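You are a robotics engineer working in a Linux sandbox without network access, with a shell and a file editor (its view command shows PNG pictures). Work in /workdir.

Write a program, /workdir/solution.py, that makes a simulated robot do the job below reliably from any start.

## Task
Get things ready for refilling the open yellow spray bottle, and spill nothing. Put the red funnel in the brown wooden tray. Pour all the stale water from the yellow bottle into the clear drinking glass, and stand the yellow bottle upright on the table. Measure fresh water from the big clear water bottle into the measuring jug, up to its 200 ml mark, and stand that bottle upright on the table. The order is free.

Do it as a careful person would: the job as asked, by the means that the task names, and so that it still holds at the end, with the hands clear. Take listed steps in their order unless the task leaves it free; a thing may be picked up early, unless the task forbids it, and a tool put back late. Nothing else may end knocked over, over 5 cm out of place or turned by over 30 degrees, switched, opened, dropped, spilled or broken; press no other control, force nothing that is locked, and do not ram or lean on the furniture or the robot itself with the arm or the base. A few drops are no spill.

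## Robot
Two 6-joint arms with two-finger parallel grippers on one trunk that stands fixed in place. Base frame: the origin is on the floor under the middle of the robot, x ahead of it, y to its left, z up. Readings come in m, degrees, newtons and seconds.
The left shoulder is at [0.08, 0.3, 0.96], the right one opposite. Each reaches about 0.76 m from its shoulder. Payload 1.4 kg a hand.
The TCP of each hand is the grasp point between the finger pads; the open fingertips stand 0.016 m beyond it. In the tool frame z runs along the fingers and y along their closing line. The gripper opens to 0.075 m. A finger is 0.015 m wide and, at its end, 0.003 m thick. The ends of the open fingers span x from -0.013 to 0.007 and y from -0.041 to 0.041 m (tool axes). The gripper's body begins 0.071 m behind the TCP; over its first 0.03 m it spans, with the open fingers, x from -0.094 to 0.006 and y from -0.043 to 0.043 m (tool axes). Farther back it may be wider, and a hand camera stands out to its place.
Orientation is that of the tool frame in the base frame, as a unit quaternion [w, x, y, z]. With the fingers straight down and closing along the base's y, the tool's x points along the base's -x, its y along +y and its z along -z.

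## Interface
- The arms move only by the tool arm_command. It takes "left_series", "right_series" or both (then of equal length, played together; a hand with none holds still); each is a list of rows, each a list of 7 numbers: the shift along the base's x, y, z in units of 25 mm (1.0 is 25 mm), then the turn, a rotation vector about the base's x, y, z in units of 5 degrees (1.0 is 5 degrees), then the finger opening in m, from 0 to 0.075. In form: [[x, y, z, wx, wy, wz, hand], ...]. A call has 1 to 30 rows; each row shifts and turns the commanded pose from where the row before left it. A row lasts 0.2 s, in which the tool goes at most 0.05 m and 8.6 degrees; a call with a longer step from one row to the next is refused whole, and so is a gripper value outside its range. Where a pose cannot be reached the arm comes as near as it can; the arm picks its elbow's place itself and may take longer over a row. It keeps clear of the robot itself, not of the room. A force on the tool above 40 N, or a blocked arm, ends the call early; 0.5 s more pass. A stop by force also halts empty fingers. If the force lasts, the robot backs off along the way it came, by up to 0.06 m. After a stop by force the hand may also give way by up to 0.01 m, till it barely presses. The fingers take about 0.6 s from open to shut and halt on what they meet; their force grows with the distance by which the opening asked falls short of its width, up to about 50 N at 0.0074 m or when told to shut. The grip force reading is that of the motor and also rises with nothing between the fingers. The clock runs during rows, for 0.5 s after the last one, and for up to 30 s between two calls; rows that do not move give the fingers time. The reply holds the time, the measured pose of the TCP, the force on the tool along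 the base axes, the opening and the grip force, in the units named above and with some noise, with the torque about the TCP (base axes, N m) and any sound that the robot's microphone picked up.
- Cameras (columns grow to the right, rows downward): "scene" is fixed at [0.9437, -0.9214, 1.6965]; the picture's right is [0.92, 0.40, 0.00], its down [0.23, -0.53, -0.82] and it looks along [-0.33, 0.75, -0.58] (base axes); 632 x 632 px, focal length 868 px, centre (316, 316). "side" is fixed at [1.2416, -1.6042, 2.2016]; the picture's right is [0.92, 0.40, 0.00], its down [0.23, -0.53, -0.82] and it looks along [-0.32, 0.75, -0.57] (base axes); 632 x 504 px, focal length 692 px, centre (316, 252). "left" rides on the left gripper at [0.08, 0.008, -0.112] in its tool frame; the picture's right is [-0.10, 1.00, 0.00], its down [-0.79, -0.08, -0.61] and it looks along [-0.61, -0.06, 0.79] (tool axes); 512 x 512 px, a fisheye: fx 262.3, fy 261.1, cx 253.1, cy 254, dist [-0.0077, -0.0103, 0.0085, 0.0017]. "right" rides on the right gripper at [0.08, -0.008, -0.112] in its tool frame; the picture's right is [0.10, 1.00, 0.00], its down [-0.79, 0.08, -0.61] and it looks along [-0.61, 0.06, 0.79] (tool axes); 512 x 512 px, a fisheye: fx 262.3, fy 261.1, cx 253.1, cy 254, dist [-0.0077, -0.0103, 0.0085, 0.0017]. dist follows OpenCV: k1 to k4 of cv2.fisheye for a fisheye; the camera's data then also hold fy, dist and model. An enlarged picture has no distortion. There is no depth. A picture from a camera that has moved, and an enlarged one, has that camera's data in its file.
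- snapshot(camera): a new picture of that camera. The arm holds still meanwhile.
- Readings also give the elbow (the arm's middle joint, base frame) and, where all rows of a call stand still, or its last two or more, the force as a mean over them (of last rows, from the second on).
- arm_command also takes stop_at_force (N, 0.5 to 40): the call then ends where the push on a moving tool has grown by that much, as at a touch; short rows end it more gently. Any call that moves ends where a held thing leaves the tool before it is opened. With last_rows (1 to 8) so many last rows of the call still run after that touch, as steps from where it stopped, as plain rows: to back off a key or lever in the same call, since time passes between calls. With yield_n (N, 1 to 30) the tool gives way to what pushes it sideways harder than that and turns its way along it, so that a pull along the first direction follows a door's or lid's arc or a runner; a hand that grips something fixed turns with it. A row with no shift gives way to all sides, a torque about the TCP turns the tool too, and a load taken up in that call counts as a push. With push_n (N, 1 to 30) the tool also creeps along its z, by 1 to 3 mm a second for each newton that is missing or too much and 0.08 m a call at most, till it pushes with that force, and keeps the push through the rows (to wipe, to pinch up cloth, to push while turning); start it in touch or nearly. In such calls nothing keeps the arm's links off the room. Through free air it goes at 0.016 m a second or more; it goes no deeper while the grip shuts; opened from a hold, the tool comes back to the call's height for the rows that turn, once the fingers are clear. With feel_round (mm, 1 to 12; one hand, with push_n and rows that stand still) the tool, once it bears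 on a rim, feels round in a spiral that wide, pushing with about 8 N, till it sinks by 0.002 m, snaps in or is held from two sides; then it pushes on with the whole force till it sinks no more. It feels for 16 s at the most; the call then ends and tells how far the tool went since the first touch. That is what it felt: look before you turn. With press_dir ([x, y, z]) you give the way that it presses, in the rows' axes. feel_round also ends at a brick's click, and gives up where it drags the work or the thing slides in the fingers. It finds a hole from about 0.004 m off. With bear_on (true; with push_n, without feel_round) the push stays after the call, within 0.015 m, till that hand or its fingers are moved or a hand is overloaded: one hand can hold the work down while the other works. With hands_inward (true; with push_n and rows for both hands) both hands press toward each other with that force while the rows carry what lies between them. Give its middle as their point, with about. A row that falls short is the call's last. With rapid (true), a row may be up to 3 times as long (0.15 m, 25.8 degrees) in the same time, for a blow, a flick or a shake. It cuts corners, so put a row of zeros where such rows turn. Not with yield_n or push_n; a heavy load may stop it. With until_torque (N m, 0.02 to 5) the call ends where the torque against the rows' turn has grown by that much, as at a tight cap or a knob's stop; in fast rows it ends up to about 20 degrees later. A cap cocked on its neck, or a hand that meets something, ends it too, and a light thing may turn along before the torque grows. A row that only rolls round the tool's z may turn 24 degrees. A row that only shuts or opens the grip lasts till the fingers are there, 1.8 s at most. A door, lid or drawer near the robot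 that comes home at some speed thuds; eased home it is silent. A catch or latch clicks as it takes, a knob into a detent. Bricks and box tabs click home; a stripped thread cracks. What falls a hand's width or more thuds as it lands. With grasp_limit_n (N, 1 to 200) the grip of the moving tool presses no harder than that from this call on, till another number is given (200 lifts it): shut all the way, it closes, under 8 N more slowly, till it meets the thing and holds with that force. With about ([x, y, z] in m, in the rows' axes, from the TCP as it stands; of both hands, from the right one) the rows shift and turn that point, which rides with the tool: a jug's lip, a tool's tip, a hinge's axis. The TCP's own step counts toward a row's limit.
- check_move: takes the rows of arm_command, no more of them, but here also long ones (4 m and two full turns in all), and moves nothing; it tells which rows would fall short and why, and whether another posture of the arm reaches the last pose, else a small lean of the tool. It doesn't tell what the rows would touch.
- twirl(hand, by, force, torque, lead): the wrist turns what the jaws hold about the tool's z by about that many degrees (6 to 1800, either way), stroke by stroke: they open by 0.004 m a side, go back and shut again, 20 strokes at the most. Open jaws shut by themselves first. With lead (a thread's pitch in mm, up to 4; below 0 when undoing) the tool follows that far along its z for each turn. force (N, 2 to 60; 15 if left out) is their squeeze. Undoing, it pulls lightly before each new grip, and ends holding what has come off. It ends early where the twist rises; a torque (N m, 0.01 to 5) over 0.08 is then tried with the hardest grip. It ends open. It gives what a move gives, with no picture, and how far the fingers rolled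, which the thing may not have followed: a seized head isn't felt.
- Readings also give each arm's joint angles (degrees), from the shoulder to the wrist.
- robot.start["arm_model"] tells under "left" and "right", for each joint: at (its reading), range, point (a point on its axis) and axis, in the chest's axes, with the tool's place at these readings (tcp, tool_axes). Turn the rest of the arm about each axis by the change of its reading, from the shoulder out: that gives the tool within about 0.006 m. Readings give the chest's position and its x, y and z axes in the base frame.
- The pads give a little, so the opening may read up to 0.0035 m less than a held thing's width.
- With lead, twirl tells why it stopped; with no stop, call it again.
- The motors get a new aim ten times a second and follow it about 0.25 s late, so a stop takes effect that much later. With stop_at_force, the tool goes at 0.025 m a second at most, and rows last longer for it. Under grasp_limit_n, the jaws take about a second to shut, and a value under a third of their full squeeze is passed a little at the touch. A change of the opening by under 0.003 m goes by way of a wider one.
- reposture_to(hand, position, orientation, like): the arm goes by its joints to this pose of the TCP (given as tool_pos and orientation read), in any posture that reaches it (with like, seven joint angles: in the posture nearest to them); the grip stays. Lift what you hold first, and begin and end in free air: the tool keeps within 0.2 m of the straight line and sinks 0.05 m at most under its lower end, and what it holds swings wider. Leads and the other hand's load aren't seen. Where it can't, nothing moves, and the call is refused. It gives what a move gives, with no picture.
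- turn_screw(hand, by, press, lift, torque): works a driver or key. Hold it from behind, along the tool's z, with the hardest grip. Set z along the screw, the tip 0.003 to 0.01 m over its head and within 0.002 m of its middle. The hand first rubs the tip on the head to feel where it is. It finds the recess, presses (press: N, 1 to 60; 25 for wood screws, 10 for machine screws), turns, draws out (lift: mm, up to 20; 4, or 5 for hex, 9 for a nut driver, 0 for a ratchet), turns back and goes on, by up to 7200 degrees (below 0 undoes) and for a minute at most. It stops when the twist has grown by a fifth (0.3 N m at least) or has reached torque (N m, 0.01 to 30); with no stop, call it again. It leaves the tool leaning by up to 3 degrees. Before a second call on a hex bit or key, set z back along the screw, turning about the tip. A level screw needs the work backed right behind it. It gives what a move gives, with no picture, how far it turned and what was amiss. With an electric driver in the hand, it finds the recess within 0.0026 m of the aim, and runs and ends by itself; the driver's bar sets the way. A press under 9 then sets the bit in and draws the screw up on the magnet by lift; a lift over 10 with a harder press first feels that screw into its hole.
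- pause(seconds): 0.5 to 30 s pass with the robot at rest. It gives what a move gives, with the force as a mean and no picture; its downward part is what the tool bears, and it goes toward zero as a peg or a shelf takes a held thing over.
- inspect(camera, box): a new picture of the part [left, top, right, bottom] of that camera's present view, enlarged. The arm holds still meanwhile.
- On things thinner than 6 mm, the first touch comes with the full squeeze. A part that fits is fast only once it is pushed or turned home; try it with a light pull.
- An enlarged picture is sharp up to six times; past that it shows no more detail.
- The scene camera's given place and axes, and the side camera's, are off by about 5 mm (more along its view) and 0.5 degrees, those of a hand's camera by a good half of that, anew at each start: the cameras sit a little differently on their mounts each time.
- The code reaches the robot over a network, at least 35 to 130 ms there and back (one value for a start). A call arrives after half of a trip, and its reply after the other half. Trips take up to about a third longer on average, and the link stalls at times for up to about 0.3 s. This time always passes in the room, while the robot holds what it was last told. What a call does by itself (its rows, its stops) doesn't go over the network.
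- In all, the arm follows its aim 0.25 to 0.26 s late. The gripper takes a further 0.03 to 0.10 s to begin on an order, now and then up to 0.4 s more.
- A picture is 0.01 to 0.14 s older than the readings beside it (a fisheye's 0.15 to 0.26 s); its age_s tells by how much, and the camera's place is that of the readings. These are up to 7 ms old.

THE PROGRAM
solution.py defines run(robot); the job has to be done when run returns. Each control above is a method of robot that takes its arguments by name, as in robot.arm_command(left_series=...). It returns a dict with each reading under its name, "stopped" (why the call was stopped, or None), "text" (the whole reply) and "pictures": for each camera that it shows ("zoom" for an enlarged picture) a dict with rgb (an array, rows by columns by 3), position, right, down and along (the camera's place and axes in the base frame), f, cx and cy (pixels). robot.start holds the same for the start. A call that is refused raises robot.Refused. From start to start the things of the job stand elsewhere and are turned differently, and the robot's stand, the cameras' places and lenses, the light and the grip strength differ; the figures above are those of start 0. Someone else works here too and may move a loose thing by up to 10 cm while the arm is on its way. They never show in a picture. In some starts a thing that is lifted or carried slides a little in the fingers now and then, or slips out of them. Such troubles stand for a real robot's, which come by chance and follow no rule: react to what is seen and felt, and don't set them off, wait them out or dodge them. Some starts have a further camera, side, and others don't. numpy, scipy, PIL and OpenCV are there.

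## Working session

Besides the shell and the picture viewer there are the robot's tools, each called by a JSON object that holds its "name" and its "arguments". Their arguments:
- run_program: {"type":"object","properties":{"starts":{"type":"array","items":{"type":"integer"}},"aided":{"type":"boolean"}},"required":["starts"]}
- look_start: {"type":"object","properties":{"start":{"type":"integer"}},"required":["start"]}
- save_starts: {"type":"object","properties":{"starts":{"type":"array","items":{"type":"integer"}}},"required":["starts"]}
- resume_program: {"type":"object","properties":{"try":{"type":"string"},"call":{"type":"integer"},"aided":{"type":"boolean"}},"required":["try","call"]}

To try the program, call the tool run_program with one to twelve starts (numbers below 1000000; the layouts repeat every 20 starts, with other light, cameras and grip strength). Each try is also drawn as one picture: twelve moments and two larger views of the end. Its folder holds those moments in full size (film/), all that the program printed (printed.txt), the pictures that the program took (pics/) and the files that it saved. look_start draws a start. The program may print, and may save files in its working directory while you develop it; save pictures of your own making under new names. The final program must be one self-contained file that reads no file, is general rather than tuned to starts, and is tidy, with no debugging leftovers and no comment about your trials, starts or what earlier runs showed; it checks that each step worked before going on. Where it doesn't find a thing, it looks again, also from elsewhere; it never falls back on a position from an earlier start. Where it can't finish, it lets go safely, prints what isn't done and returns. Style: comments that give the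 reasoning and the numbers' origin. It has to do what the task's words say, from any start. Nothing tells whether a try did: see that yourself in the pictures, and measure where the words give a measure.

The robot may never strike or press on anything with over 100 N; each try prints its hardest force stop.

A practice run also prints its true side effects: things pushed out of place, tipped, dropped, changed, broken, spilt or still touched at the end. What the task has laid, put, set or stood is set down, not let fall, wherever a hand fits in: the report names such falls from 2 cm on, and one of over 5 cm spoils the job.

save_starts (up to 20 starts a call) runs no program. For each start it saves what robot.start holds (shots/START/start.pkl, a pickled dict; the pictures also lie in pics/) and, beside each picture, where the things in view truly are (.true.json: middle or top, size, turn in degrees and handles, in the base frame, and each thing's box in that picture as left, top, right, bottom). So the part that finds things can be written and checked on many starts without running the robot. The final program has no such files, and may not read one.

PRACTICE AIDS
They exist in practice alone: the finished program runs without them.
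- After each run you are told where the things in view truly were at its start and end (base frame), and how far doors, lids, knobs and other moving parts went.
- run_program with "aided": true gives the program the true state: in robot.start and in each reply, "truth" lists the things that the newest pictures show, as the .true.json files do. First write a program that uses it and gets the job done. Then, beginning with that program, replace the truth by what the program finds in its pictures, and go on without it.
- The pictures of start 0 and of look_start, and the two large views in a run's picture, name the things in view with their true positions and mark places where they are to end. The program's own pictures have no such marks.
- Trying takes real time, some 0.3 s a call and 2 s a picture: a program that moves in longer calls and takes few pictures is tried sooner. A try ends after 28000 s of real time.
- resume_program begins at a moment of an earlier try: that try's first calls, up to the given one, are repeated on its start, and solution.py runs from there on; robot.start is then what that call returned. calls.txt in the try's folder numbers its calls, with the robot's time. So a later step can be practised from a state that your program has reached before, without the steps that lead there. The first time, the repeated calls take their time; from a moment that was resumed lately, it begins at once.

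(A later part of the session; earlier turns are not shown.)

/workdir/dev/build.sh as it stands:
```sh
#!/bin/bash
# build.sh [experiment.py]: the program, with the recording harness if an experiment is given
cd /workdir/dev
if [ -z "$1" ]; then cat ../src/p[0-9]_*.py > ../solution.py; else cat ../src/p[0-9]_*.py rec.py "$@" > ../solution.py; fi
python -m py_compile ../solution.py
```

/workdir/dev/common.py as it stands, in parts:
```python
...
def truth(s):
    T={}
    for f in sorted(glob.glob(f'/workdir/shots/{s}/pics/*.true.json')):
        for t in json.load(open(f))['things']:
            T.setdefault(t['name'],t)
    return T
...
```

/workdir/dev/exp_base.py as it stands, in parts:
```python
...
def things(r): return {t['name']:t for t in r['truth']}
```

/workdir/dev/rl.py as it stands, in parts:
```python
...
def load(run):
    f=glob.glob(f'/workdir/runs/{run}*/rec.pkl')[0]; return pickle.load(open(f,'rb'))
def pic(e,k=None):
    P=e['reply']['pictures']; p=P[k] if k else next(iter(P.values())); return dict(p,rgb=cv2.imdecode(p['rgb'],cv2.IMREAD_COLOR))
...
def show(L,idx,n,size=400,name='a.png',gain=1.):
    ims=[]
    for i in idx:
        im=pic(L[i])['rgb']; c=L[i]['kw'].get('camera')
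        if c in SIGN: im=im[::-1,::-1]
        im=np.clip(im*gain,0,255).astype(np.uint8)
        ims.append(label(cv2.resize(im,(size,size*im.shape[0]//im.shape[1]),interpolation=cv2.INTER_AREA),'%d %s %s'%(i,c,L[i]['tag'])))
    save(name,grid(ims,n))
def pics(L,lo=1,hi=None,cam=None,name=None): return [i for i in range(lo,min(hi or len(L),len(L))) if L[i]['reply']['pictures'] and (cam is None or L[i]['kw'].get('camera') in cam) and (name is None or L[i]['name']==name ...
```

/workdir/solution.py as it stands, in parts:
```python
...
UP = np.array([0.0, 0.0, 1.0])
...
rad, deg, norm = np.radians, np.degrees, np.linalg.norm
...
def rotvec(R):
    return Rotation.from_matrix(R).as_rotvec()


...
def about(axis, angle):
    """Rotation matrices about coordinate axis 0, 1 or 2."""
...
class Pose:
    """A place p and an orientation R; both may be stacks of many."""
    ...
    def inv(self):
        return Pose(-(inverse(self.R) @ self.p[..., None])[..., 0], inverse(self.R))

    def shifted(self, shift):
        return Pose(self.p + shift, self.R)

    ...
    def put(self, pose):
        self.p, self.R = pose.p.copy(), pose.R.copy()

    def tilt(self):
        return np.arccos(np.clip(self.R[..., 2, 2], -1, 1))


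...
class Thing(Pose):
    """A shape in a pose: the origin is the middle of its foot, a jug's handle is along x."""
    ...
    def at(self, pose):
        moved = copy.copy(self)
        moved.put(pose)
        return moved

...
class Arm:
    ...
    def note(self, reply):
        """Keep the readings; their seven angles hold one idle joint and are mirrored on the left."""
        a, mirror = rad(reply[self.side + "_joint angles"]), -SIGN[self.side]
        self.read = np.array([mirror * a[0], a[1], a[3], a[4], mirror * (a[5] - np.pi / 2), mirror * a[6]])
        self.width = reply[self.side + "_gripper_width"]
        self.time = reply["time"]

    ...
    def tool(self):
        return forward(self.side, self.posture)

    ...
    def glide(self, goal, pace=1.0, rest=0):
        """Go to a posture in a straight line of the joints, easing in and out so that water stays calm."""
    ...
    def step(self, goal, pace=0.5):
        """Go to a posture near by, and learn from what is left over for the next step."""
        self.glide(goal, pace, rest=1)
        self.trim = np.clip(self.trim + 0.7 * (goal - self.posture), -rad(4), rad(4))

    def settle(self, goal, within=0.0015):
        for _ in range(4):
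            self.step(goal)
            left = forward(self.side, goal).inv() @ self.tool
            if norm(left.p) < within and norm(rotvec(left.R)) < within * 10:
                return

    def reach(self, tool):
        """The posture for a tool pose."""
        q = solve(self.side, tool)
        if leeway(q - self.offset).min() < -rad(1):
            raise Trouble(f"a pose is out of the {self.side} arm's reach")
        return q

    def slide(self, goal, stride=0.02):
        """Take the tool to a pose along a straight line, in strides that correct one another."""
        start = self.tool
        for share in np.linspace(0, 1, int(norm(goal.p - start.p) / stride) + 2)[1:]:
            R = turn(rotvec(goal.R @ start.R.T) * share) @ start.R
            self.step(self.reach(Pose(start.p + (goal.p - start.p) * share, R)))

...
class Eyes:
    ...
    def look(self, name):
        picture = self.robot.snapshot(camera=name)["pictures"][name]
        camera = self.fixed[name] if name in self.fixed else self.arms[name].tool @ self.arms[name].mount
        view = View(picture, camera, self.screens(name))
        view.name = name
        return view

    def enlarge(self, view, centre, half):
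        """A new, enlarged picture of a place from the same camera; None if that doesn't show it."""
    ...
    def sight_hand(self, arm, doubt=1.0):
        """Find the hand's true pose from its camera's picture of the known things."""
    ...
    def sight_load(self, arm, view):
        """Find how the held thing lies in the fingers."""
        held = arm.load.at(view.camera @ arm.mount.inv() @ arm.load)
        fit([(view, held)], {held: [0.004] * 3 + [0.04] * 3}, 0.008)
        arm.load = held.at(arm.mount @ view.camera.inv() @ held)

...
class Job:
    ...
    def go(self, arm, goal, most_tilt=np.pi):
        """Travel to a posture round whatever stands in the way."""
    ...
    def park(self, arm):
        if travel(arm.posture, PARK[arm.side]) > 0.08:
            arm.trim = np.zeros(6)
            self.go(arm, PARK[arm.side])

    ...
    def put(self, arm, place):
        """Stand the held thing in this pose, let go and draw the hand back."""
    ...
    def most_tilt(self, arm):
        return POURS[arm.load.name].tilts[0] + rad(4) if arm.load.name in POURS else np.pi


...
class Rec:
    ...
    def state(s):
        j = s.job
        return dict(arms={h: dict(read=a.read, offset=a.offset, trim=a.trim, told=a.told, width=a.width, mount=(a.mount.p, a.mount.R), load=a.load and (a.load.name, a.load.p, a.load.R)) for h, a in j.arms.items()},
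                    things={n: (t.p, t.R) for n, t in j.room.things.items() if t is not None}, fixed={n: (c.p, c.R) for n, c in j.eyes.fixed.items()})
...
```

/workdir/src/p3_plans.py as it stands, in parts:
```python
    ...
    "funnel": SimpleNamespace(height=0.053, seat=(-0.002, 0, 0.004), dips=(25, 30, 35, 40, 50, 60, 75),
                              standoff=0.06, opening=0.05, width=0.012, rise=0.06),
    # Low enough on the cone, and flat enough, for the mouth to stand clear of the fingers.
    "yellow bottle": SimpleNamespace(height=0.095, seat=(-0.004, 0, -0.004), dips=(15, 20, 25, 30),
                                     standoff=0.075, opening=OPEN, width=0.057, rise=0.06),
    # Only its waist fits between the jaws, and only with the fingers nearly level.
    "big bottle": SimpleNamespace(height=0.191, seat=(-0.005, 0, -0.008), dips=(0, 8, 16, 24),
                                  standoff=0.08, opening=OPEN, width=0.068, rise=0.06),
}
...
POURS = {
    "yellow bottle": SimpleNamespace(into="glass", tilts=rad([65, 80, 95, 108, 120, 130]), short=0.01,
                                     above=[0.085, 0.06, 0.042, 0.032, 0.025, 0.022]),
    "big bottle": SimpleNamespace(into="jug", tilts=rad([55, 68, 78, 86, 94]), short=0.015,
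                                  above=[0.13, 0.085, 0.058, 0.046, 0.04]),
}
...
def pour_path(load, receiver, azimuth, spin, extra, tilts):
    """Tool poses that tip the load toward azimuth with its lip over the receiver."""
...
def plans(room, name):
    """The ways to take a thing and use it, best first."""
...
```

```bash
cd /workdir; cat src/p6_eyes.py src/p7_job.py dev/rec.py dev/x1.py dev/rl.py dev/lib.py dev/common.py dev/fake2.py
```

```text
# ---------------------------------------------------------------------------
# Finding the things, and keeping track of them and of the hands.
# ---------------------------------------------------------------------------

BEAM = Thing("beam", (0, 0, 0))
LOOSE = ("funnel", "yellow bottle", "big bottle", "jug", "glass", "tray")
NOTHING = np.zeros((0, 3)), np.zeros(0)
CAMERA_SLACK = [0.004] * 3 + [0.005] * 3  # of the room's cameras, from the task's figures


def standing_slack(thing, shift):
    """A thing on the table may shift and, where that shows, turn."""
    return [shift, shift, 0, 0, 0, 10 * shift * (thing.name in ("tray", "jug"))]


def coloured(views, thing):
    """How much of the funnel's inside looks red, or of the yellow bottle's yellow; None for other things."""
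    if thing.name not in ("funnel", "yellow bottle"):
        return None
    heights = np.linspace(0.005, 0.03, 6) if thing.name == "funnel" else np.linspace(0.03, 0.12, 8)
    points = thing.carry((UP * heights[:, None] + heading(rad([0, 90, 180, 270]))[:, None] * 0.012).reshape(-1, 3))
    total = count = 0
    for view in views:
        _, yellowness, redness = view.sample(points[None])[0].T
        good = (redness - 0.4) / 0.3 if thing.name == "funnel" else (yellowness - 3 * redness - 0.3) / 0.35
        seen = view.sees(points)
        total, count = total + np.clip(good, 0, 1) @ seen, count + seen.sum()
    return total / (count + 2)


def belief(views, thing):
    """How sure it is that the thing is in this pose (0 to 1), and how much of it the best view shows."""
    rating, share = agreement(views, thing)
    colour = coloured(views, thing)
    return (rating if colour is None else (rating + colour) / 2), share


def turn_jug(views, jug):
    """Turn the jug to where its spout and handle fit best."""
    options = [Thing("jug", jug.p, about(2, yaw)) for yaw in rad(np.arange(0, 360, 10))]
    return max(options, key=lambda option: agreement(views, option, 0.0015)[0])


class Eyes:
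    def __init__(self, robot, arms, room):
        self.robot, self.arms, self.room = robot, arms, room
        self.lenses = robot.start["pictures"]
        self.fixed = {name: camera_pose(picture) for name, picture in self.lenses.items() if name not in SIGN}

    def screens(self, camera):
        """The arms' spheres, without those round a hand camera's own eye."""
        parts = []
        for side, arm in self.arms.items():
            centres, radii = arm.balls()
            k = np.r_[0:CAMERA.start, FINGERS] if side == camera else np.r_[0:FINGERS.stop]
            parts.append((centres[k], radii[k]))
        return np.vstack([part[0] for part in parts]), np.concatenate([part[1] for part in parts])

    def look(self, name):
        picture = self.robot.snapshot(camera=name)["pictures"][name]
        camera = self.fixed[name] if name in self.fixed else self.arms[name].tool @ self.arms[name].mount
        view = View(picture, camera, self.screens(name))
        view.name = name
        return view

    def enlarge(self, view, centre, half):
        """A new, enlarged picture of a place from the same camera; None if that doesn't show it."""
        if not view.frames(centre):
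            return None
        size = np.array(view.channels.shape[1::-1])
        corners = view.project(centre + np.array(list(itertools.product((-half, half), (-half, half), [0]))) @ view.camera.R.T)
        box = np.r_[np.maximum(corners.min(0), 0), np.minimum(corners.max(0), size)]
        picture = self.robot.inspect(camera=view.name, box=box.round().astype(int).tolist())["pictures"]["zoom"]
        closer = View(picture, view.camera, self.screens(view.name))
        closer.name = view.name
        return closer

    def search(self, views, name, centre, half):
        """The best pose of a thing within a rectangle, with its belief."""
        best, best_belief = None, 0
        others = [thing for thing in self.room.things.values() if thing.name not in (name, "tray")]
        for thing in candidates(views, name, centre, half, 5):
            if thing.name == "jug":
                thing = turn_jug(views, thing)
            fit([(view, thing) for view in views], {thing: standing_slack(thing, 0.01)}, 0.008)
            taken = any(norm((other.p - thing.p)[:2]) < 0.06 for other in others)
            sure, share = belief(views, thing)
            if not taken and share > 0.25 and sure > best_belief:
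                best, best_belief = thing, sure
        return best, best_belief

    def sight_hand(self, arm, doubt=1.0):
        """Find the hand's true pose from its camera's picture of the known things."""
        view = self.look(arm.side)
        things = [BEAM, *self.room.things.values()]
        pairs, expected = [(view, thing) for thing in things], Pose(view.camera.p, view.camera.R)
        slack = {view.camera: [0.005 * doubt] * 3 + [0.02 * doubt] * 3}
        rng, trials = np.random.default_rng(0), []
        for k in range(round(3 * doubt)):
            view.camera.put(expected.shifted(rng.normal(size=3) * 0.004 * doubt * (k > 0)))
            aim(view, things, 0.05 * doubt, rolls=np.array([-1, 0, 1]) * 0.02 * doubt)
            fit(pairs, slack, 0.01)
            trials.append((sum(np.prod(view.agreement(thing)) for thing in things), view.camera.p, view.camera.R))
        view.camera.put(Pose(*max(trials, key=lambda trial: trial[0])[1:]))
        fit(pairs, {**slack, **{thing: standing_slack(thing, 0.001) for thing in things[1:]}}, 0.003)
        offset = solve(arm.side, view.camera @ arm.mount.inv()) - arm.read
        if np.abs(offset).max() < rad(10):
            arm.offset = offset
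        return view

    def sight_load(self, arm, view):
        """Find how the held thing lies in the fingers."""
        held = arm.load.at(view.camera @ arm.mount.inv() @ arm.load)
        fit([(view, held)], {held: [0.004] * 3 + [0.04] * 3}, 0.008)
        arm.load = held.at(arm.mount @ view.camera.inv() @ held)

    def survey(self):
        """Calibrate the cameras and find all things; both arms are parked."""
        views = [self.look(name) for name in self.fixed]
        for view in views:
            aim(view, [BEAM], 0.02)
            fit([(view, BEAM)], {view.camera: CAMERA_SLACK}, 0.005)
        for name in LOOSE:
            area = ((0.7, 0.1), (0.22, 0.45)) if name == "tray" else ((0.53, 0.05), (0.37, 0.55))
            self.room.things[name], sure = self.search(views, name, *area)
        things = list(self.room.things.values())
        pairs = [(view, thing) for view in views for thing in [BEAM, *things]]
        for view, thing in itertools.product(views, things):
            if thing.name != "tray":
                closer = self.enlarge(view, thing.p + UP * thing.shape.height / 2, max(0.55 * thing.shape.height, 0.11))
                if closer is not None:
                    pairs.append((closer, thing))
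        jug = self.room.things["jug"]
        jug.put(turn_jug([view for view, thing in pairs if thing is jug], jug))
        fit(pairs, {**{view.camera: CAMERA_SLACK for view in views},
                    **{thing: standing_slack(thing, 0.005) for thing in things}}, 0.004)
        tray = self.room.things["tray"]
        back = tray.R[:, 1] * np.sign(tray.R[0, 1])
        self.room.wall = back, back @ tray.p + 0.19
        for arm in self.arms.values():
            fingers, view = Thing("fingers", (0, 0, 0)), self.sight_hand(arm, doubt=2.5)
            fit([(View(view.lens, arm.mount, NOTHING), fingers)], {arm.mount: [0.003] * 6}, 0.005)
            arm.offset = solve(arm.side, view.camera @ arm.mount.inv()) - arm.read


# ---------------------------------------------------------------------------
# The job.
# ---------------------------------------------------------------------------


class Job:
    def __init__(self, robot):
        self.arms = {side: Arm(robot, side) for side in SIGN}
        self.room = Room()
        self.eyes = Eyes(robot, self.arms, self.room)

    def rise(self, arm):
        """Go straight up out of the things, leaning the hand only as far as its wrist asks."""
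        tool, leans = arm.tool, rad(np.arange(60))
        turns = turn(np.cross(heading(arm.posture[0]), UP) * leans[:, None]) @ tool.R
        path = []
        for z in np.arange(tool.p[2] + 0.02, 1.16, 0.02):
            options = solve(arm.side, Pose(np.tile([*tool.p[:2], z], (len(leans), 1)), turns))
            path.append(options[np.argmax(options[:, 3] < rad(82))])
        if path:
            arm.play(np.array(path))

    def go(self, arm, goal, most_tilt=np.pi):
        """Travel to a posture round whatever stands in the way."""
        self.room.arms = {side: each.balls() for side, each in self.arms.items()}
        path = route(self.room, arm.side, arm.posture, goal, max(arm.width, arm.opening), arm.load, most_tilt)
        if path is None:
            raise Trouble(f"no free way for the {arm.side} arm")
        for q in path[1:]:
            arm.glide(q, pace=1 if arm.load is None else 0.7)

    def park(self, arm):
        if travel(arm.posture, PARK[arm.side]) > 0.08:
            arm.trim = np.zeros(6)
            self.go(arm, PARK[arm.side])

    def take(self, plan):
        arm, name = self.arms[plan.side], plan.load.name
        grip, thing = GRIPS[name], self.room.things[name]
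        self.park(self.arms[OTHER[arm.side]])
        arm.opening = grip.opening
        self.go(arm, plan.q[3])
        for left in (1, 0.55, 0):
            arm.step(plan.q[3]) if left == 1 else None
            self.eyes.sight_hand(arm, 2 if left == 1 else 1)
            goal = Pose(thing.p, about(2, plan.azimuth)) @ plan.load.inv()
            way = way_in(name, goal) * grip.standoff
            arm.settle(arm.reach(goal.shifted(-way * min(1, left + 0.5))), 0.003)
            arm.slide(goal.shifted(-way * left))
        self.eyes.sight_hand(arm)
        arm.settle(arm.reach(Pose(thing.p, about(2, plan.azimuth)) @ plan.load.inv()), 0.002)
        arm.grip(0)
        if abs(arm.width - grip.width) > 0.008:
            raise Trouble(f"the fingers did not close on the {name}")
        arm.load = thing.at(arm.tool.inv() @ Pose(thing.p, about(2, plan.azimuth)))
        del self.room.things[name]
        arm.slide(goal.shifted(UP * grip.rise))
        self.eyes.sight_load(arm, self.eyes.sight_hand(arm))
        return arm

    def put(self, arm, place):
        """Stand the held thing in this pose, let go and draw the hand back."""
        name = arm.load.name
        grip = GRIPS[name]
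        self.go(arm, arm.reach(place.shifted(UP * grip.rise) @ arm.load.inv()), self.most_tilt(arm))
        arm.step(arm.reach(place.shifted(UP * grip.rise) @ arm.load.inv()))
        self.eyes.sight_load(arm, self.eyes.sight_hand(arm, 1.5))
        goal = place @ arm.load.inv()
        arm.slide(goal.shifted(UP * 0.008))
        for depth in np.arange(-0.004, 0.02, 0.004):
            before = arm.tool.p[2]
            arm.glide(arm.reach(goal.shifted(-UP * depth)), rest=1)
            if depth >= 0 and before - arm.tool.p[2] < 0.0015:
                break
        thing = arm.load.at(arm.tool @ arm.load)
        self.room.things[name] = thing.at(Pose([*thing.p[:2], place.p[2]]))
        arm.load = None
        arm.grip(grip.opening)
        self.eyes.sight_hand(arm)
        goal = Pose(self.room.things[name].p - place.p + goal.p, goal.R)
        arm.settle(arm.reach(goal), 0.002)
        arm.slide(goal.shifted(-way_in(name, goal) * grip.standoff))

    def most_tilt(self, arm):
        return POURS[arm.load.name].tilts[0] + rad(4) if arm.load.name in POURS else np.pi


# ---- development harness: records every call ----
import pickle, time as _time
np.set_printoptions(precision=1, suppress=True, linewidth=200)
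class Rec:
    def __init__(s, robot):
        s.robot, s.start, s.Refused, s.log, s.tag = robot, robot.start, robot.Refused, [], ''
        s.truth = {t['name']: t for t in robot.start.get('truth', [])}
        s.keep('start', {}, robot.start)
    def keep(s, name, kw, r):
        r2 = dict(r); r2['pictures'] = {k: dict(p, rgb=cv2.imencode('.png', p['rgb'], [cv2.IMWRITE_PNG_COMPRESSION, 1])[1]) for k, p in r.get('pictures', {}).items()}
        s.log.append(dict(name=name, kw=kw, reply=r2, tag=s.tag, state=s.state() if hasattr(s, 'job') else None)); s.last = r
        s.truth.update({t['name']: t for t in r.get('truth', [])})
    def state(s):
        j = s.job
        return dict(arms={h: dict(read=a.read, offset=a.offset, trim=a.trim, told=a.told, width=a.width, mount=(a.mount.p, a.mount.R), load=a.load and (a.load.name, a.load.p, a.load.R)) for h, a in j.arms.items()},
                    things={n: (t.p, t.R) for n, t in j.room.things.items() if t is not None}, fixed={n: (c.p, c.R) for n, c in j.eyes.fixed.items()})
    def __getattr__(s, name):
        if name == 'job': raise AttributeError(name)
        def call(**kw):
            r = getattr(s.robot, name)(**kw); s.keep(name, kw, r); return r
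        return call
    def dump(s): pickle.dump(s.log, open('rec.pkl', 'wb'))
TRUE = {'funnel': 'funnel', 'yellow bottle': 'yellow spray bottle', 'glass': 'tumbler', 'jug': 'measuring jug', 'big bottle': 'big water bottle', 'tray': 'tray'}
def true_pose(R, name):
    t = R.truth.get(TRUE[name])
    if t is None: return None
    c = np.array(t.get('centre', t.get('top'))); M = about(2, rad(t['yaw']))
    return Pose(np.array([c[0], c[1], t.get('foot_top_z', [.75])[0]]) - M[:, 0] * {'jug': .0135, 'funnel': .0055}.get(name, 0), M)
def run(robot):
    R=Rec(robot)
    try: exp(R)
    except Exception:
        import traceback; traceback.print_exc()
    finally: R.dump()
def exp(R):
    j=R.job=Job(R); E=j.eyes
    def errs():
        print(len(R.log),'err',{n[:3]:((t.p-true_pose(R,n).p)*1000).round(0).tolist() for n,t in j.room.things.items() if true_pose(R,n)})
    sh=E.sight_hand
    def sight(arm,doubt=1):
        t0=arm.tool; v=sh(arm,doubt); d=t0.inv()@arm.tool
        print(' ',len(R.log)-1,'sight',arm.side[0],'t',arm.time,'off',deg(arm.offset),'d',d.p*1000,deg(rotvec(d.R)),'trim',deg(arm.trim),{t.name[:3]:'%.2f/%.1f'%v.agreement(t) for t in j.room.things.values() if v.agreement(t)[1]>.1}); return v
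    E.sight_hand=sight
    for a in j.arms.values(): j.rise(a)
    for h,a in j.arms.items(): a.glide(PARK[h],rest=1)
    E.survey(); errs(); print('jug yaw',deg(rotvec(j.room.things['jug'].R@true_pose(R,'jug').R.T)))
    for n in ('funnel','yellow bottle','big bottle'):
        R.tag=n; plan=plans(j.room,n)[0]; home=Pose(j.room.things[n].p,about(2,plan.azimuth)); print(n,plan.side,plan.value,deg(plan.dip),deg(plan.azimuth))
        arm=j.take(plan); print(len(R.log),'taken',arm.width,(plan.load.inv()@arm.load).p*1000,deg(rotvec((plan.load.inv()@arm.load).R)))
        if n=='funnel': j.put(arm,plan.use.pose)
        else:
            rec=j.room.things[POURS[n].into]; pour=POURS[n]; other=j.arms[OTHER[arm.side]]
            Q=lambda t:arm.reach(pour_path(arm.load,rec,*plan.use.style,np.atleast_1d(t)))[0]
            j.go(arm,Q(pour.tilts[0]),j.most_tilt(arm)); arm.settle(Q(pour.tilts[0]),.003)
            E.sight_load(arm,E.sight_hand(arm,1.5)); arm.settle(Q(pour.tilts[0]),.003)
            fixed=[E.look(c) for c in E.fixed]; ov=E.sight_hand(other)
            for t in ((80,90,95,100,105,112,120,130) if n[0]=='y' else (64,70,74,76,78,79,80,81,82,83,84)):
                R.tag='%s %d'%(n,t); arm.step(Q(rad(t)),.3); th=arm.tool@arm.load
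                print(len(R.log),'tilt',t,'%.1f'%deg(th.tilt()),arm.time,arm.width,R.last[arm.side+'_ft_force'],R.last[arm.side+'_wrist_torque'],R.last['text'][-120:] if 'sound' in R.last['text'] else '')
                for v in fixed: E.enlarge(v,rec.p+UP*rec.shape.height*.75,.13)
                E.look(arm.side)
                if n[0]=='b': E.enlarge(ov,rec.p+UP*.08,.13)
            R.tag='back'
            for t in pour.tilts[::-1]:
                if t<th.tilt(): arm.glide(Q(t),.7)
            j.put(arm,home)
        print(len(R.log),'put'); E.look('scene'); errs()
    for a in j.arms.values(): j.park(a)
    R.tag='end'
    for v in [E.look(c) for c in E.fixed]:
        for n in ('jug','glass','yellow bottle','big bottle'): t=j.room.things[n]; E.enlarge(v,t.p+UP*.07,.11)
from lib import *
def load(run):
    f=glob.glob(f'/workdir/runs/{run}*/rec.pkl')[0]; return pickle.load(open(f,'rb'))
def pic(e,k=None):
    P=e['reply']['pictures']; p=P[k] if k else next(iter(P.values())); return dict(p,rgb=cv2.imdecode(p['rgb'],cv2.IMREAD_COLOR))
def label(im,t):
    im=np.ascontiguousarray(im); cv2.putText(im,str(t),(4,18),0,.6,(0,0,0),3); cv2.putText(im,str(t),(4,18),0,.6,(255,255,0),1); return im
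def show(L,idx,n,size=400,name='a.png',gain=1.):
    ims=[]
    for i in idx:
        im=pic(L[i])['rgb']; c=L[i]['kw'].get('camera')
        if c in SIGN: im=im[::-1,::-1]
        im=np.clip(im*gain,0,255).astype(np.uint8)
        ims.append(label(cv2.resize(im,(size,size*im.shape[0]//im.shape[1]),interpolation=cv2.INTER_AREA),'%d %s %s'%(i,c,L[i]['tag'])))
    save(name,grid(ims,n))
def pics(L,lo=1,hi=None,cam=None,name=None): return [i for i in range(lo,min(hi or len(L),len(L))) if L[i]['reply']['pictures'] and (cam is None or L[i]['kw'].get('camera') in cam) and (name is None or L[i]['name']==name)]
# loads the parts of the program into one namespace
import glob as _g
for _f in sorted(_g.glob('/workdir/src/p[0-9]_*.py')): exec(compile(open(_f).read(),_f,'exec'))
from common import *
np.set_printoptions(precision=3,suppress=True,linewidth=200)
NAMES={'funnel':'funnel','yellow bottle':'yellow spray bottle','glass':'tumbler','jug':'measuring jug','big bottle':'big water bottle','tray':'tray'}
def true_things(T):
    if isinstance(T,list): T={t['name']:t for t in T}
    o={}
    for k,n in NAMES.items():
        if n in T:
            t=T[n]; c=np.array(t.get('centre',t.get('top'))); R=about(2,np.radians(t['yaw']))
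            z=t.get('foot_top_z',[.75])[0]
            o[k]=Thing(k,np.array([c[0],c[1],z])-R[:,0]*{'jug':.0135,'funnel':.0055}.get(k,0),R)
    return o
def true_room(T):
    if isinstance(T,list): T={t['name']:t for t in T}
    room=Room(); room.things=true_things(T); t=room.things['tray']; n=t.R[:,1]*np.sign(t.R[0,1]); room.wall=(n,n@t.p+.19)
    X,Y=np.meshgrid((np.arange(MAP_SIZE[0])+.5)*CELL+MAP_CORNER[0],(np.arange(MAP_SIZE[1])+.5)*CELL+MAP_CORNER[1],indexing='ij')
    for k,r in (('sponge',.055),('teaspoon',.05),('hand mirror',.08)):
        if k in T: c=T[k].get('centre',T[k].get('top')); room.open_table=np.minimum(room.open_table,np.maximum(np.hypot(X-c[0],Y-c[1])-r,0)).astype(np.float32)
    return room
def read_joints(r,side):
    a=np.radians(r[side+'_joint angles']); s=-SIGN[side]
    return np.array([s*a[0],a[1],a[3],a[4],s*(a[5]-np.pi/2),s*a[6]])
def screens_for(r,own=None):
    C=[];R=[]
    for h in SIGN:
        c,rr=body(h,read_joints(r,h),r[h+'_gripper_width'])
        if h==own: k=np.r_[12:24,28:len(rr)]; c,rr=c[k],rr[k]
        C.append(c);R.append(rr)
    return np.vstack(C),np.concatenate(R)
def overlay(v,things,im=None,pr=None,r=1):
    im=v.lens['rgb'].copy() if im is None else im; pr=pr or v.project
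    for t in things:
        P,N,K=t.contour(v.camera.p); k=v.sees(P)
        for u,kk in zip(pr(P[k]),K[k]):
            if np.abs(u).max()<5000: cv2.circle(im,tuple(u.round().astype(int)),r,(255,0,255) if kk else (0,255,0),-1)
    return im
def crop(v,P,half,size=500):
    eye=v.camera.p; a=unit(P-eye); r=unit(np.cross(a,UP)); d=np.cross(a,r); f=size/2/half*np.linalg.norm(P-eye)
    g=(np.arange(size)-size/2)/f; X=eye+a+g[None,:,None]*r+g[:,None,None]*d; u=v.project(X).astype(np.float32)
    def pr(Q): D=(Q-eye)@np.array([r,d,a]).T; return D[...,:2]/D[...,2:]*f+size/2
    return cv2.remap(v.lens['rgb'],u[...,0],u[...,1],cv2.INTER_CUBIC),pr
import json, pickle, glob, os, numpy as np, cv2
def truth(s):
    T={}
    for f in sorted(glob.glob(f'/workdir/shots/{s}/pics/*.true.json')):
        for t in json.load(open(f))['things']:
            T.setdefault(t['name'],t)
    return T
def start(s): return pickle.load(open(f'/workdir/shots/{s}/start.pkl','rb'))
def grid(ims,n):
    h=max(i.shape[0] for i in ims); w=max(i.shape[1] for i in ims)
    r=(len(ims)+n-1)//n
    o=np.zeros((r*h,n*w,3),np.uint8)
    for k,i in enumerate(ims):
        o[k//n*h:k//n*h+i.shape[0],k%n*w:k%n*w+i.shape[1]]=i
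    return o
def save(name,rgb): cv2.imwrite('/workdir/view/'+name,np.ascontiguousarray(rgb[...,::-1]))
# dry run on a kinematic stand-in with start pictures only
import sys,importlib.util,os; from lib import *
class Fake:
    class Refused(Exception): pass
    def __init__(s,n):
        s.start=start(n); s.start['truth']=list(truth(n).values()); s.pose={h:forward(h,read_joints(s.start,h)) for h in SIGN}; s.t=0; s.calls=0; s.w={h:.075 for h in SIGN}
    def reply(s):
        r=dict(s.start); r['time']=round(s.t,1)
        for h in SIGN:
            q=deg(solve(h,s.pose[h])); g=-SIGN[h]; r[h+'_joint angles']=[g*q[0],q[1],0,q[2],q[3],90+g*q[4],g*q[5]]; r[h+'_gripper_width']=s.w[h]
        return r
    def arm_command(s,**k):
        s.calls+=1; s.t+=.5
        for h in SIGN:
            assert len(k.get(h+'_series',[]))<=30
            for row in k.get(h+'_series',[]):
                assert norm(row[:3])<=2 and norm(row[3:6])*5<=8.6,row
                s.pose[h].nudge(np.r_[np.array(row[:3])*.025,rad(row[3:6])*5]); s.t+=.2
                if row[6]>0: s.w[h]=row[6]
                elif s.w[h] in (.075,.05): z=s.pose[h].p[2]; s.w[h]=.012 if z<.82 else .057 if z<.9 else .068
        r=s.reply(); r['pictures']={}; return r
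    def snapshot(s,camera): r=s.reply(); r['pictures']={camera:s.start['pictures'][camera]}; return r
    def inspect(s,camera,box): return {'pictures':{'zoom':s.start['pictures'][camera]}}
if __name__=='__main__':
    os.chdir('/tmp'); sp=importlib.util.spec_from_file_location('sol','/workdir/solution.py'); m=importlib.util.module_from_spec(sp); sp.loader.exec_module(m)
    m.Eyes.sight_hand=lambda s,arm,doubt=1:s.look(arm.side); m.Eyes.sight_load=lambda *a:None
    f=Fake(int(sys.argv[1])); m.run(f); print(f.t,f.calls)
```

```bash
cd /workdir/dev; cat ../runs/005_start5/printed.txt | tail -30 | cut -c1-260; tail -8 ../runs/005_start5/calls.txt | cut -c1-200; ls ../runs/005_start5 ../runs/005_start5/film; python -c "
from common import *
T=truth(5)
for k,v in T.items(): print(k, {a:b for a,b in v.items() if a not in ('name','box')})
"
```

```text
  88 sight l t 117.7 off [ 0.4 -1.1  1.4 -1.1  0.5  2.1] d [-0.6 -0.2 -0. ] [ 0.   0.2 -0.1] trim [-0.1 -1.1 -0.7 -0.2  0.5  0.1] {'big': '0.62/0.8', 'jug': '0.39/1.0', 'gla': '0.47/0.1', 'tra': '0.39/1.0', 'fun': '0.37/1.0'}
89 taken 0.0599 [-1.1  0.3  0.8] [ 0.5 -0.7 -0.2]
  94 sight l t 127.4 off [-0.2 -1.5  1.2 -1.1  0.2  1.2] d [-3.3  1.3 -3.3] [-0.7 -0.1 -0.3] trim [-0.2  0.1  0.1 -0.5 -0.6  0.2] {'big': '0.44/0.2', 'jug': '0.46/0.4', 'gla': '0.62/0.8', 'tra': '0.62/0.6', 'fun': '0.91/0.2'}
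  98 sight r t 89.5 off [-0.8 -2.4  3.  -0.3  0.4  0.7] d [7.3 7.3 0.7] [ 0.3 -1.3  0.4] trim [0. 0. 0. 0. 0. 0.] {'big': '0.81/1.0', 'jug': '0.79/1.0', 'gla': '0.86/1.0', 'tra': '0.66/1.0', 'fun': '0.77/1.0'}
100 tilt 80 79.3 133.2 0.0599 [0.6, 1.3, 0.6] [-0.06, 0.08, -0.05] 
104 tilt 90 89.6 135.9 0.0599 [-2.3, 2.3, -0.2] [-0.1, -0.02, -0.06] 
108 tilt 95 95.0 137.8 0.0599 [-1.0, 1.4, -0.3] [-0.08, 0.06, -0.06] 
112 tilt 100 100.0 139.8 0.0599 [-2.9, 3.2, -0.5] [-0.08, 0.06, -0.01] 
116 tilt 105 105.0 141.7 0.0597 [-2.1, 3.0, -0.1] [-0.09, 0.0, -0.04] 
120 tilt 112 112.4 143.9 0.0597 [-2.1, 3.6, -0.2] [-0.09, 0.07, -0.03] 
124 tilt 120 119.9 146.2 0.0597 [-1.9, 3.6, 0.0] [-0.12, 0.08, -0.01] 
128 tilt 130 129.8 148.9 0.0597 [-1.3, 2.9, 0.5] [-0.08, 0.02, 0.04] 
  142 sight l t 165.5 off [ 0.1 -0.9  1.1 -0.9  0.6  2. ] d [5.  1.  0.3] [0.3 0.3 0.2] trim [ 0.   0.6  0.1 -0.5  0.2 -0.6] {'big': '0.61/0.8', 'jug': '0.45/1.0', 'gla': '0.61/0.1', 'tra': '0.48/1.0', 'fun': '0.60/1.0'}
  150 sight l t 174.6 off [-0.  -0.9  1.3 -1.4  0.4  2. ] d [-0.2 -0.2  0.6] [-0.2 -0.1  0.2] trim [ 0.   0.5  0.3 -1.   0.4 -0.2] {'big': '0.54/0.6', 'jug': '0.39/0.8', 'gla': '0.42/0.2', 'tra': '0.52/1.0', 'fun': '0.40/1.0', 'yel': '0.79/1.0'}
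157 put
158 err {'big': [-1.0, -1.0, 0.0], 'jug': [1.0, 0.0, 0.0], 'gla': [1.0, -0.0, 0.0], 'tra': [0.0, -1.0, 0.0], 'fun': [-0.0, -2.0, 0.0], 'yel': [2.0, -0.0, 0.0]}
big bottle right -0.21758965472720673 0.0 7.499999999999999
  164 sight r t 197.2 off [ 0.3 -0.2 -0.6  2.2  1.7  0.8] d [ 6.1  4.6 14.2] [0.1 1.2 0.2] trim [ 0.1  0.3 -0.2 -0.4  0.3  0.2] {'big': '0.78/0.8', 'jug': '0.29/0.3', 'tra': '0.32/0.6', 'fun': '0.57/1.0'}
  168 sight r t 201.3 off [ 0.6 -0.5 -0.5  2.5  1.9  0.7] d [-0.1  2.2 -0.5] [-0.1  0.2 -0. ] trim [-0.2 -0.5  0.3 -0.  -0.2  0.1] {'big': '0.78/0.8', 'jug': '0.26/0.3', 'tra': '0.31/0.6', 'fun': '0.64/0.9'}
  172 sight r t 205.1 off [ 0.2  0.  -0.4  1.7  1.5  0.8] d [ 0.6 -2.6  0. ] [ 0.1 -0.4  0.1] trim [ 0.2  0.4 -0.4  0.7  0.3 -0. ] {'big': '0.76/0.7', 'jug': '0.12/0.1', 'tra': '0.26/0.5', 'fun': '0.81/0.6'}
  177 sight r t 210.1 off [ 0.1  0.6 -0.2  0.6  1.3  1. ] d [ 2.5 -0.4 -0.4] [-0.1 -0.3  0.2] trim [ 0.4  0.5 -0.4  0.9  0.7 -0.1] {'big': '0.65/0.6', 'tra': '0.21/0.5', 'fun': '0.85/0.5'}
Traceback (most recent call last):
  File "solution.py", line 1216, in run
    try: exp(R)
         ~~~^^^
  File "solution.py", line 1234, in exp
    arm=j.take(plan); print(len(R.log),'taken',arm.width,(plan.load.inv()@arm.load).p*1000,deg(rotvec((plan.load.inv()@arm.load).R)))
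  File "solution.py", line 1152, in take
    raise Trouble(f"the fingers did not close on the {name}")
<run_path>.Trouble: the fingers did not close on the big bottle
175 208.9 s arm_command
176 210.1 s arm_command
177 210.2 s snapshot
178 211.4 s arm_command
179 212.4 s arm_command
180 213.4 s arm_command
181 214.4 s arm_command
182 216.7 s arm_command
../runs/005_start5:
calls.txt
film
film.png
pics
printed.txt
rec.pkl
solution.py

../runs/005_start5/film:
00_0s.png
01_12s.png
02_35s.png
03_56s.png
04_73s.png
05_89s.png
06_100s.png
07_123s.png
08_144s.png
09_169s.png
10_194s.png
11_217s.png
funnel {'centre': [0.354, -0.039, 0.782], 'size': [0.091, 0.08, 0.064], 'yaw': 8.0, 'tilt': 0, 'foot_top_z': [0.75, 0.813]}
tray {'top': [0.73, -0.01, 0.759], 'size': [0.288, 0.188], 'yaw': -90.0}
yellow spray bottle {'centre': [0.548, 0.186, 0.827], 'size': [0.082, 0.082, 0.154], 'yaw': 25.0, 'tilt': 0, 'foot_top_z': [0.75, 0.904]}
tumbler {'centre': [0.394, 0.167, 0.796], 'size': [0.08, 0.078, 0.092], 'yaw': -79.0, 'tilt': 0, 'foot_top_z': [0.75, 0.842]}
pine table {'top': [0.578, 0.2, 0.75], 'size': [1.26, 0.68], 'yaw': -90.0}
big water bottle {'centre': [0.609, -0.257, 0.908], 'size': [0.078, 0.078, 0.316], 'yaw': -155.0, 'tilt': 0, 'foot_top_z': [0.75, 1.065]}
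measuring jug {'centre': [0.53, -0.035, 0.822], 'size': [0.173, 0.12, 0.145], 'yaw': -90.0, 'tilt': 0, 'foot_top_z': [0.75, 0.895], 'handles': [[0.53, -0.115, 0.83]]}
sponge {'centre': [0.56, 0.4, 0.766], 'corners': [[0.599, 0.362, 0.753], [0.58, 0.45, 0.753], [0.521, 0.438, 0.753], [0.54, 0.35, 0.779]], 'top_z': 0.782}
paper towel {'centre': [0.628, -0.397, 0.755], 'corners': [[0.734, -0.376, 0.755], [0.541, -0.333, 0.752], [0.521, -0.424, 0.75], [0.714, -0.467, 0.754]], 'top_z': 0.756, 'own_corners': [[0.541, -0.333, 0.752], [0.541, -0.333, 0.753], [0.734, -0.376, 0.755], [0.734, -0.376, 0.755]], 'lies_open': 0.54}
teaspoon {'centre': [0.555, 0.54, 0.757], 'size': [0.14, 0.029, 0.014], 'yaw': -82.0, 'tilt': 0, 'foot_top_z': [0.75, 0.764], 'handles': [[0.552, 0.559, 0.757]]}
hand mirror {'centre': [0.69, 0.48, 0.756], 'size': [0.235, 0.115, 0.012], 'yaw': -86.0, 'tilt': 0, 'foot_top_z': [0.75, 0.762], 'handles': [[0.685, 0.55, 0.756]]}
```

```bash
cd /workdir/dev; sed -i 's/opening=0.05, width=0.012/opening=0.05, width=0.0146/; s/opening=OPEN, width=0.057/opening=OPEN, width=0.06/; s/opening=OPEN, width=0.068/opening=OPEN, width=0.062/' ../src/p3_plans.py
cat > mkstate.py <<'EOF'
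# mkstate.py RUN CALL: writes state.py with the job's state at that call
import sys; from rl import *
L=load(sys.argv[1]); k=int(sys.argv[2])
def lit(x):
    if isinstance(x,np.ndarray): return x.tolist()
    if isinstance(x,dict): return {a:lit(b) for a,b in x.items() if a not in('rgb','truth','text')}
    if isinstance(x,(list,tuple)): return [lit(a) for a in x]
    if isinstance(x,np.generic): return x.item()
    return x
st=L[min(k+1,len(L)-1)]['state']
open('state.py','w').write('STATE=%r\nSTART0=%r\n'%(lit(st),lit(L[0]['reply']))+'''
def restore(R):
    now=R.start; R.start=dict(START0); j=R.job=Job(R); A=np.array
    for h,a in j.arms.items():
        s=STATE['arms'][h]; a.note(now); a.offset,a.trim,a.told=A(s['offset']),A(s['trim']),A(s['told']); a.mount=Pose(*s['mount'])
        if s['load']: a.load=Thing(*s['load']); a.opening=0
    j.room.things={n:Thing(n,*v) for n,v in STATE['things'].items()}
    for n,v in STATE['fixed'].items(): j.eyes.fixed[n].put(Pose(*v))
    tray=j.room.things['tray']; back=tray.R[:,1]*np.sign(tray.R[0,1]); j.room.wall=back,back@tray.p+.19
    return j
''')
print(k,L[k]['name'],L[k]['reply']['time'],list(L[k]['reply'].keys()))
EOF
python mkstate.py 005 182
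cat > x2.py <<'EOF'
def exp(R):
    j=restore(R); E=j.eyes; n='big bottle'; arm=j.arms['right']; other=j.arms['left']; arm.opening=0
    plan=plans(j.room,n)[0]; thing=j.room.things[n]; home=Pose(thing.p,about(2,plan.azimuth)); goal=home@plan.load.inv()
    print(plan.side,deg(plan.azimuth),deg(plan.use.style[0]),deg(plan.use.style[1]),plan.use.style[2])
    E.look('right'); v=E.look('scene'); E.enlarge(v,arm.tool.p,.1)
    arm.load=thing.at(arm.tool.inv()@home); del j.room.things[n]
    arm.slide(goal.shifted(UP*.06)); E.sight_load(arm,E.sight_hand(arm))
    print(len(R.log),'taken',arm.width,(plan.load.inv()@arm.load).p*1000,deg(rotvec((plan.load.inv()@arm.load).R)),deg(arm.offset),deg(arm.trim))
    rec=j.room.things['jug']; pour=POURS[n]
    Q=lambda t:arm.reach(pour_path(arm.load,rec,*plan.use.style,np.atleast_1d(t)))[0]
    j.go(arm,Q(pour.tilts[0]),j.most_tilt(arm)); arm.settle(Q(pour.tilts[0]),.003)
    E.sight_load(arm,E.sight_hand(arm,1.5)); arm.settle(Q(pour.tilts[0]),.003)
    print(len(R.log),'ready',arm.width,(plan.load.inv()@arm.load).p*1000,deg(rotvec((plan.load.inv()@arm.load).R)),deg(arm.offset),deg(arm.trim))
    fixed=[E.look(c) for c in E.fixed]; ov=E.sight_hand(other)
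    for t in (64,70,74,76,77,78,79,80,81,82,83,84):
        R.tag='%s %d'%(n[:3],t); arm.step(Q(rad(t)),.3); th=arm.tool@arm.load
        print(len(R.log),'tilt',t,'%.1f'%deg(th.tilt()),arm.time,arm.width,R.last[arm.side+'_ft_force'],R.last[arm.side+'_wrist_torque'],R.last['text'][-120:] if 'sound' in R.last['text'] else '')
        for v in fixed: E.enlarge(v,rec.p+UP*.09,.13)
        E.look(arm.side); E.enlarge(ov,rec.p+UP*.08,.13)
        R.pause(seconds=2)
    R.tag='back'
    for t in pour.tilts[::-1]:
        if t<th.tilt(): arm.glide(Q(t),.7)
    j.put(arm,home); print(len(R.log),'put'); j.park(arm); R.tag='end'
    for v in fixed+[E.sight_hand(a) for a in j.arms.values()]:
        for n in ('jug','glass','yellow bottle','big bottle'): t=j.room.things[n]; E.enlarge(v,t.p+UP*.06,.09)
EOF
./build.sh state.py x2.py; wc -l ../solution.py
```

```text
182 arm_command 216.7 ['stopped', 'text', 'time', 'left_tool_pos', 'left_orientation', 'left_ft_force', 'left_mean force', 'left_wrist_torque', 'left_gripper_width', 'left_gripper_force', 'left_joint angles', 'left_elbow', 'right_tool_pos', 'right_orientation', 'right_ft_force', 'right_mean force', 'right_wrist_torque', 'right_gripper_width', 'right_gripper_force', 'right_joint angles', 'right_elbow', "right joints allow a turn about the tool's z of", 'chest position', 'chest axes', 'truth', 'pictures']
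1251 ../solution.py
```

{"name": "resume_program", "arguments": {"try": "005_start5", "call": 182, "aided": true}}

```text
start 5: the program crashed; ended at 217 s after 0 calls; force stops 0; side effects: water bottle is still touched; picture: runs/006_start5/film.png
truly, at the start (base frame, m): funnel middle [0.354, -0.039, 0.782], turned 8.0 degrees; tray top [0.73, -0.01, 0.759], turned -90.0 degrees; yellow spray bottle middle [0.548, 0.186, 0.827], turned 25.0 degrees; tumbler middle [0.394, 0.167, 0.796], turned -79.0 degrees; pine table top [0.578, 0.2, 0.75], turned -90.0 degrees; big water bottle middle [0.609, -0.257, 0.908], turned -155.0 degrees; measuring jug middle [0.53, -0.035, 0.822], turned -90.0 degrees; sponge middle [0.56, 0.4, 0.766]; paper towel middle [0.628, -0.397, 0.755], its own corners [[0.541, -0.333, 0.752], [0.541, -0.333, 0.753], [0.734, -0.376, 0.755], [0.734, -0.376, 0.755]], 54% lying open; paper towel middle [0.629, -0.399, 0.757], its own corners [[0.542, -0.334, 0.754], [0.541, -0.336, 0.755], [0.735, -0.379, 0.757], [0.735, -0.378, 0.756]], 54% lying open; paper towel middle [0.636, -0.383, 0.751], its own corners [[0.576, -0.321, 0.75], [0.576, -0.321, 0.751], [0.72, -0.361, 0.751], [0.72, -0.361, 0.75]], 54% lying open; paper towel middle [0.637, -0.385, 0.752], its own corners [[0.575, -0.323, 0.752], [0.575, -0.324, 0.752], [0.722, -0.363, 0.752], [0.722, -0.363, 0.751]], 55% lying open; paper towel middle [0.642, -0.396, 0.754], its own corners [[0.568, -0.33, 0.754], [0.568, -0.33, 0.755], [0.74, -0.377, 0.754], [0.74, -0.377, 0.753]], 54% lying open; paper towel middle [0.644, -0.394, 0.753], its own corners [[0.572, -0.325, 0.753], [0.572, -0.325, 0.753], [0.742, -0.38, 0.751], [0.742, -0.379, 0.75]], 54%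 lying open; teaspoon middle [0.555, 0.54, 0.757], turned -82.0 degrees; hand mirror middle [0.69, 0.48, 0.756], turned -86.0 degrees
truly, at the end (base frame, m): funnel middle [0.697, -0.073, 0.791], turned -68.0 degrees; tray top [0.73, -0.01, 0.759], turned -90.0 degrees; yellow spray bottle middle [0.55, 0.187, 0.827], turned 25.0 degrees; tumbler middle [0.394, 0.167, 0.796], turned -79.0 degrees; pine table top [0.578, 0.2, 0.75], turned -90.0 degrees; big water bottle middle [0.608, -0.256, 0.908], turned -156.0 degrees; measuring jug middle [0.53, -0.035, 0.822], turned -90.0 degrees; paper towel middle [0.636, -0.383, 0.751], its own corners [[0.576, -0.321, 0.75], [0.576, -0.321, 0.751], [0.72, -0.361, 0.751], [0.72, -0.361, 0.75]], 54% lying open; paper towel middle [0.637, -0.385, 0.752], its own corners [[0.575, -0.323, 0.752], [0.575, -0.324, 0.752], [0.722, -0.363, 0.752], [0.722, -0.363, 0.751]], 55% lying open; paper towel middle [0.629, -0.399, 0.757], its own corners [[0.542, -0.334, 0.754], [0.541, -0.336, 0.755], [0.735, -0.379, 0.757], [0.735, -0.378, 0.756]], 54% lying open; paper towel middle [0.628, -0.397, 0.755], its own corners [[0.541, -0.333, 0.752], [0.541, -0.333, 0.753], [0.734, -0.376, 0.755], [0.734, -0.376, 0.755]], 54% lying open; paper towel middle [0.644, -0.394, 0.753], its own corners [[0.572, -0.325, 0.753], [0.572, -0.325, 0.753], [0.742, -0.38, 0.751], [0.742, -0.379, 0.75]], 54% lying open; paper towel middle [0.642, -0.396, 0.754], its own corners [[0.568, -0.33, 0.754], [0.568, -0.33, 0.755], [0.74, -0.377, 0.754], [0.74, -0.377, 0.753]], 54% lying open; bottle cap middle [0.8, -0.25, 0.759], turned -90.0 degrees; wooden tray middle [0.73, -0.01, 0.781], turned -90.0 degrees; spray head middle [0.904, 0.089, 0.847], turned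 -104.0 degrees
truly, parts that move: blue sprayer nozzle turns from 0 (shut) to 180 (open) degrees: 180 at the start, 180 to 180 on the way, 180 at the end; blue sprayer trigger turns from 0 (shut) to 24 (open) degrees: -0 at the start, -0 to -0 on the way, -0 at the end; yellow sprayer nozzle turns from 0 (shut) to 180 (open) degrees: 180 at the start, 180 to 180 on the way, 180 at the end; yellow sprayer trigger turns from 0 (shut) to 24 (open) degrees: -0 at the start, -0 to -0 on the way, -0 at the end
Traceback (most recent call last):
KeyError: 'run'
```

```bash
cd /workdir/dev; head -6 x1.py >> rec.py; tail -7 rec.py; ./build.sh state.py x2.py
```

```text
    return Pose(np.array([c[0], c[1], t.get('foot_top_z', [.75])[0]]) - M[:, 0] * {'jug': .0135, 'funnel': .0055}.get(name, 0), M)
def run(robot):
    R=Rec(robot)
    try: exp(R)
    except Exception:
        import traceback; traceback.print_exc()
    finally: R.dump()
```

{"name": "resume_program", "arguments": {"try": "005_start5", "call": 182}}

```text
start 5: the program ran to its end; ended at 328 s after 137 calls; force stops 0; side effects: none; picture: runs/007_start5/film.png
truly, at the start (base frame, m): funnel middle [0.354, -0.039, 0.782], turned 8.0 degrees; tray top [0.73, -0.01, 0.759], turned -90.0 degrees; yellow spray bottle middle [0.548, 0.186, 0.827], turned 25.0 degrees; tumbler middle [0.394, 0.167, 0.796], turned -79.0 degrees; pine table top [0.578, 0.2, 0.75], turned -90.0 degrees; big water bottle middle [0.609, -0.257, 0.908], turned -155.0 degrees; measuring jug middle [0.53, -0.035, 0.822], turned -90.0 degrees; sponge middle [0.56, 0.4, 0.766]; paper towel middle [0.628, -0.397, 0.755], its own corners [[0.541, -0.333, 0.752], [0.541, -0.333, 0.753], [0.734, -0.376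, 0.755], [0.734, -0.376, 0.755]], 54% lying open; paper towel middle [0.629, -0.399, 0.757], its own corners [[0.542, -0.334, 0.754], [0.541, -0.336, 0.755], [0.735, -0.379, 0.757], [0.735, -0.378, 0.756]], 54% lying open; paper towel middle [0.636, -0.383, 0.751], its own corners [[0.576, -0.321, 0.75], [0.576, -0.321, 0.751], [0.72, -0.361, 0.751], [0.72, -0.361, 0.75]], 54% lying open; paper towel middle [0.637, -0.385, 0.752], its own corners [[0.575, -0.323, 0.752], [0.575, -0.324, 0.752], [0.722, -0.363, 0.752], [0.722, -0.363, 0.751]], 55% lying open; paper towel middle [0.642, -0.396, 0.754], its own corners [[0.568, -0.33, 0.754], [0.568, -0.33, 0.755], [0.74, -0.377, 0.754], [0.74, -0.377, 0.753]], 54% lying open; paper towel middle [0.644, -0.394, 0.753], its own corners [[0.572, -0.325, 0.753], [0.572, -0.325, 0.753], [0.742, -0.38, 0.751], [0.742, -0.379, 0.75]], 54% lying open; teaspoon middle [0.555, 0.54, 0.757], turned -82.0 degrees; hand mirror middle [0.69, 0.48, 0.756], turned -86.0 degrees
truly, at the end (base frame, m): funnel middle [0.697, -0.073, 0.791], turned -68.0 degrees; tray top [0.73, -0.01, 0.759], turned -90.0 degrees; yellow spray bottle middle [0.55, 0.187, 0.827], turned 25.0 degrees; tumbler middle [0.394, 0.167, 0.796], turned -79.0 degrees; pine table top [0.578, 0.2, 0.75], turned -90.0 degrees; big water bottle middle [0.595, -0.255, 0.908], turned -158.0 degrees; measuring jug middle [0.53, -0.035, 0.822], turned -90.0 degrees
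right -14.999999999999998 82.5 -82.5 0.015
9 taken 0.0594 [12.1 -2.5  6.4] [ -1.2  -0.4 -22.4] [ 0.1  0.7 -0.4  1.2  1.2  1.4] [ 0.2 -2.5 -1.7 -4.   0.5 -0.2]
19 ready 0.0591 [14.3 -2.1  7.8] [ -1.   -1.4 -22.4] [-0.2  1.3 -0.7  0.5  0.2  0.3] [ 0.4 -1.1 -1.6 -2.9  2.3 -2.4]
23 tilt 64 62.6 240.1 0.0591 [-2.7, -2.9, -4.5] [0.51, -0.15, 0.07] 
29 tilt 70 69.1 244.9 0.0591 [-3.4, -1.4, -3.8] [0.56, -0.12, 0.08] 
35 tilt 74 73.8 249.6 0.0591 [-2.9, -2.3, -2.6] [0.49, -0.19, 0.02] 
41 tilt 76 75.8 253.8 0.0591 [-3.3, -3.3, -4.5] [0.52, -0.11, 0.06] 
47 tilt 77 76.7 257.8 0.0591 [-3.0, -2.9, -5.1] [0.5, -0.15, 0.0] 
53 tilt 78 78.1 261.8 0.0591 [-2.0, -2.0, -4.0] [0.51, -0.11, 0.08] 
59 tilt 79 79.0 265.9 0.0591 [-2.1, -2.7, -2.7] [0.45, -0.06, 0.01] 
65 tilt 80 80.3 269.9 0.0591 [-3.9, -2.7, -4.2] [0.47, -0.11, 0.05] 
71 tilt 81 80.7 274.0 0.0591 [-3.2, -3.4, -4.5] [0.46, -0.11, 0.07] 
77 tilt 82 82.0 278.0 0.0591 [-2.9, -1.9, -3.9] [0.42, -0.1, 0.02] 
83 tilt 83 83.3 282.1 0.0591 [-2.9, -2.7, -4.1] [0.45, -0.08, 0.03] 
89 tilt 84 84.0 286.1 0.0591 [-2.6, -2.1, -5.6] [0.41, -0.13, 0.08] 
117 put
```

```bash
cd /workdir/dev; python -c "
from rl import *
L=load('007')
I=pics(L,20,95,cam=['scene'],name='inspect'); print(I, L[I[0]]['kw'], pic(L[I[0]])['rgb'].shape)
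show(L,I,4,400)
"
```

```text
[23, 29, 35, 41, 47, 53, 59, 65, 71, 77, 83, 89] {'camera': 'scene', 'box': [295, 311, 472, 488]} (632, 632, 3)
```

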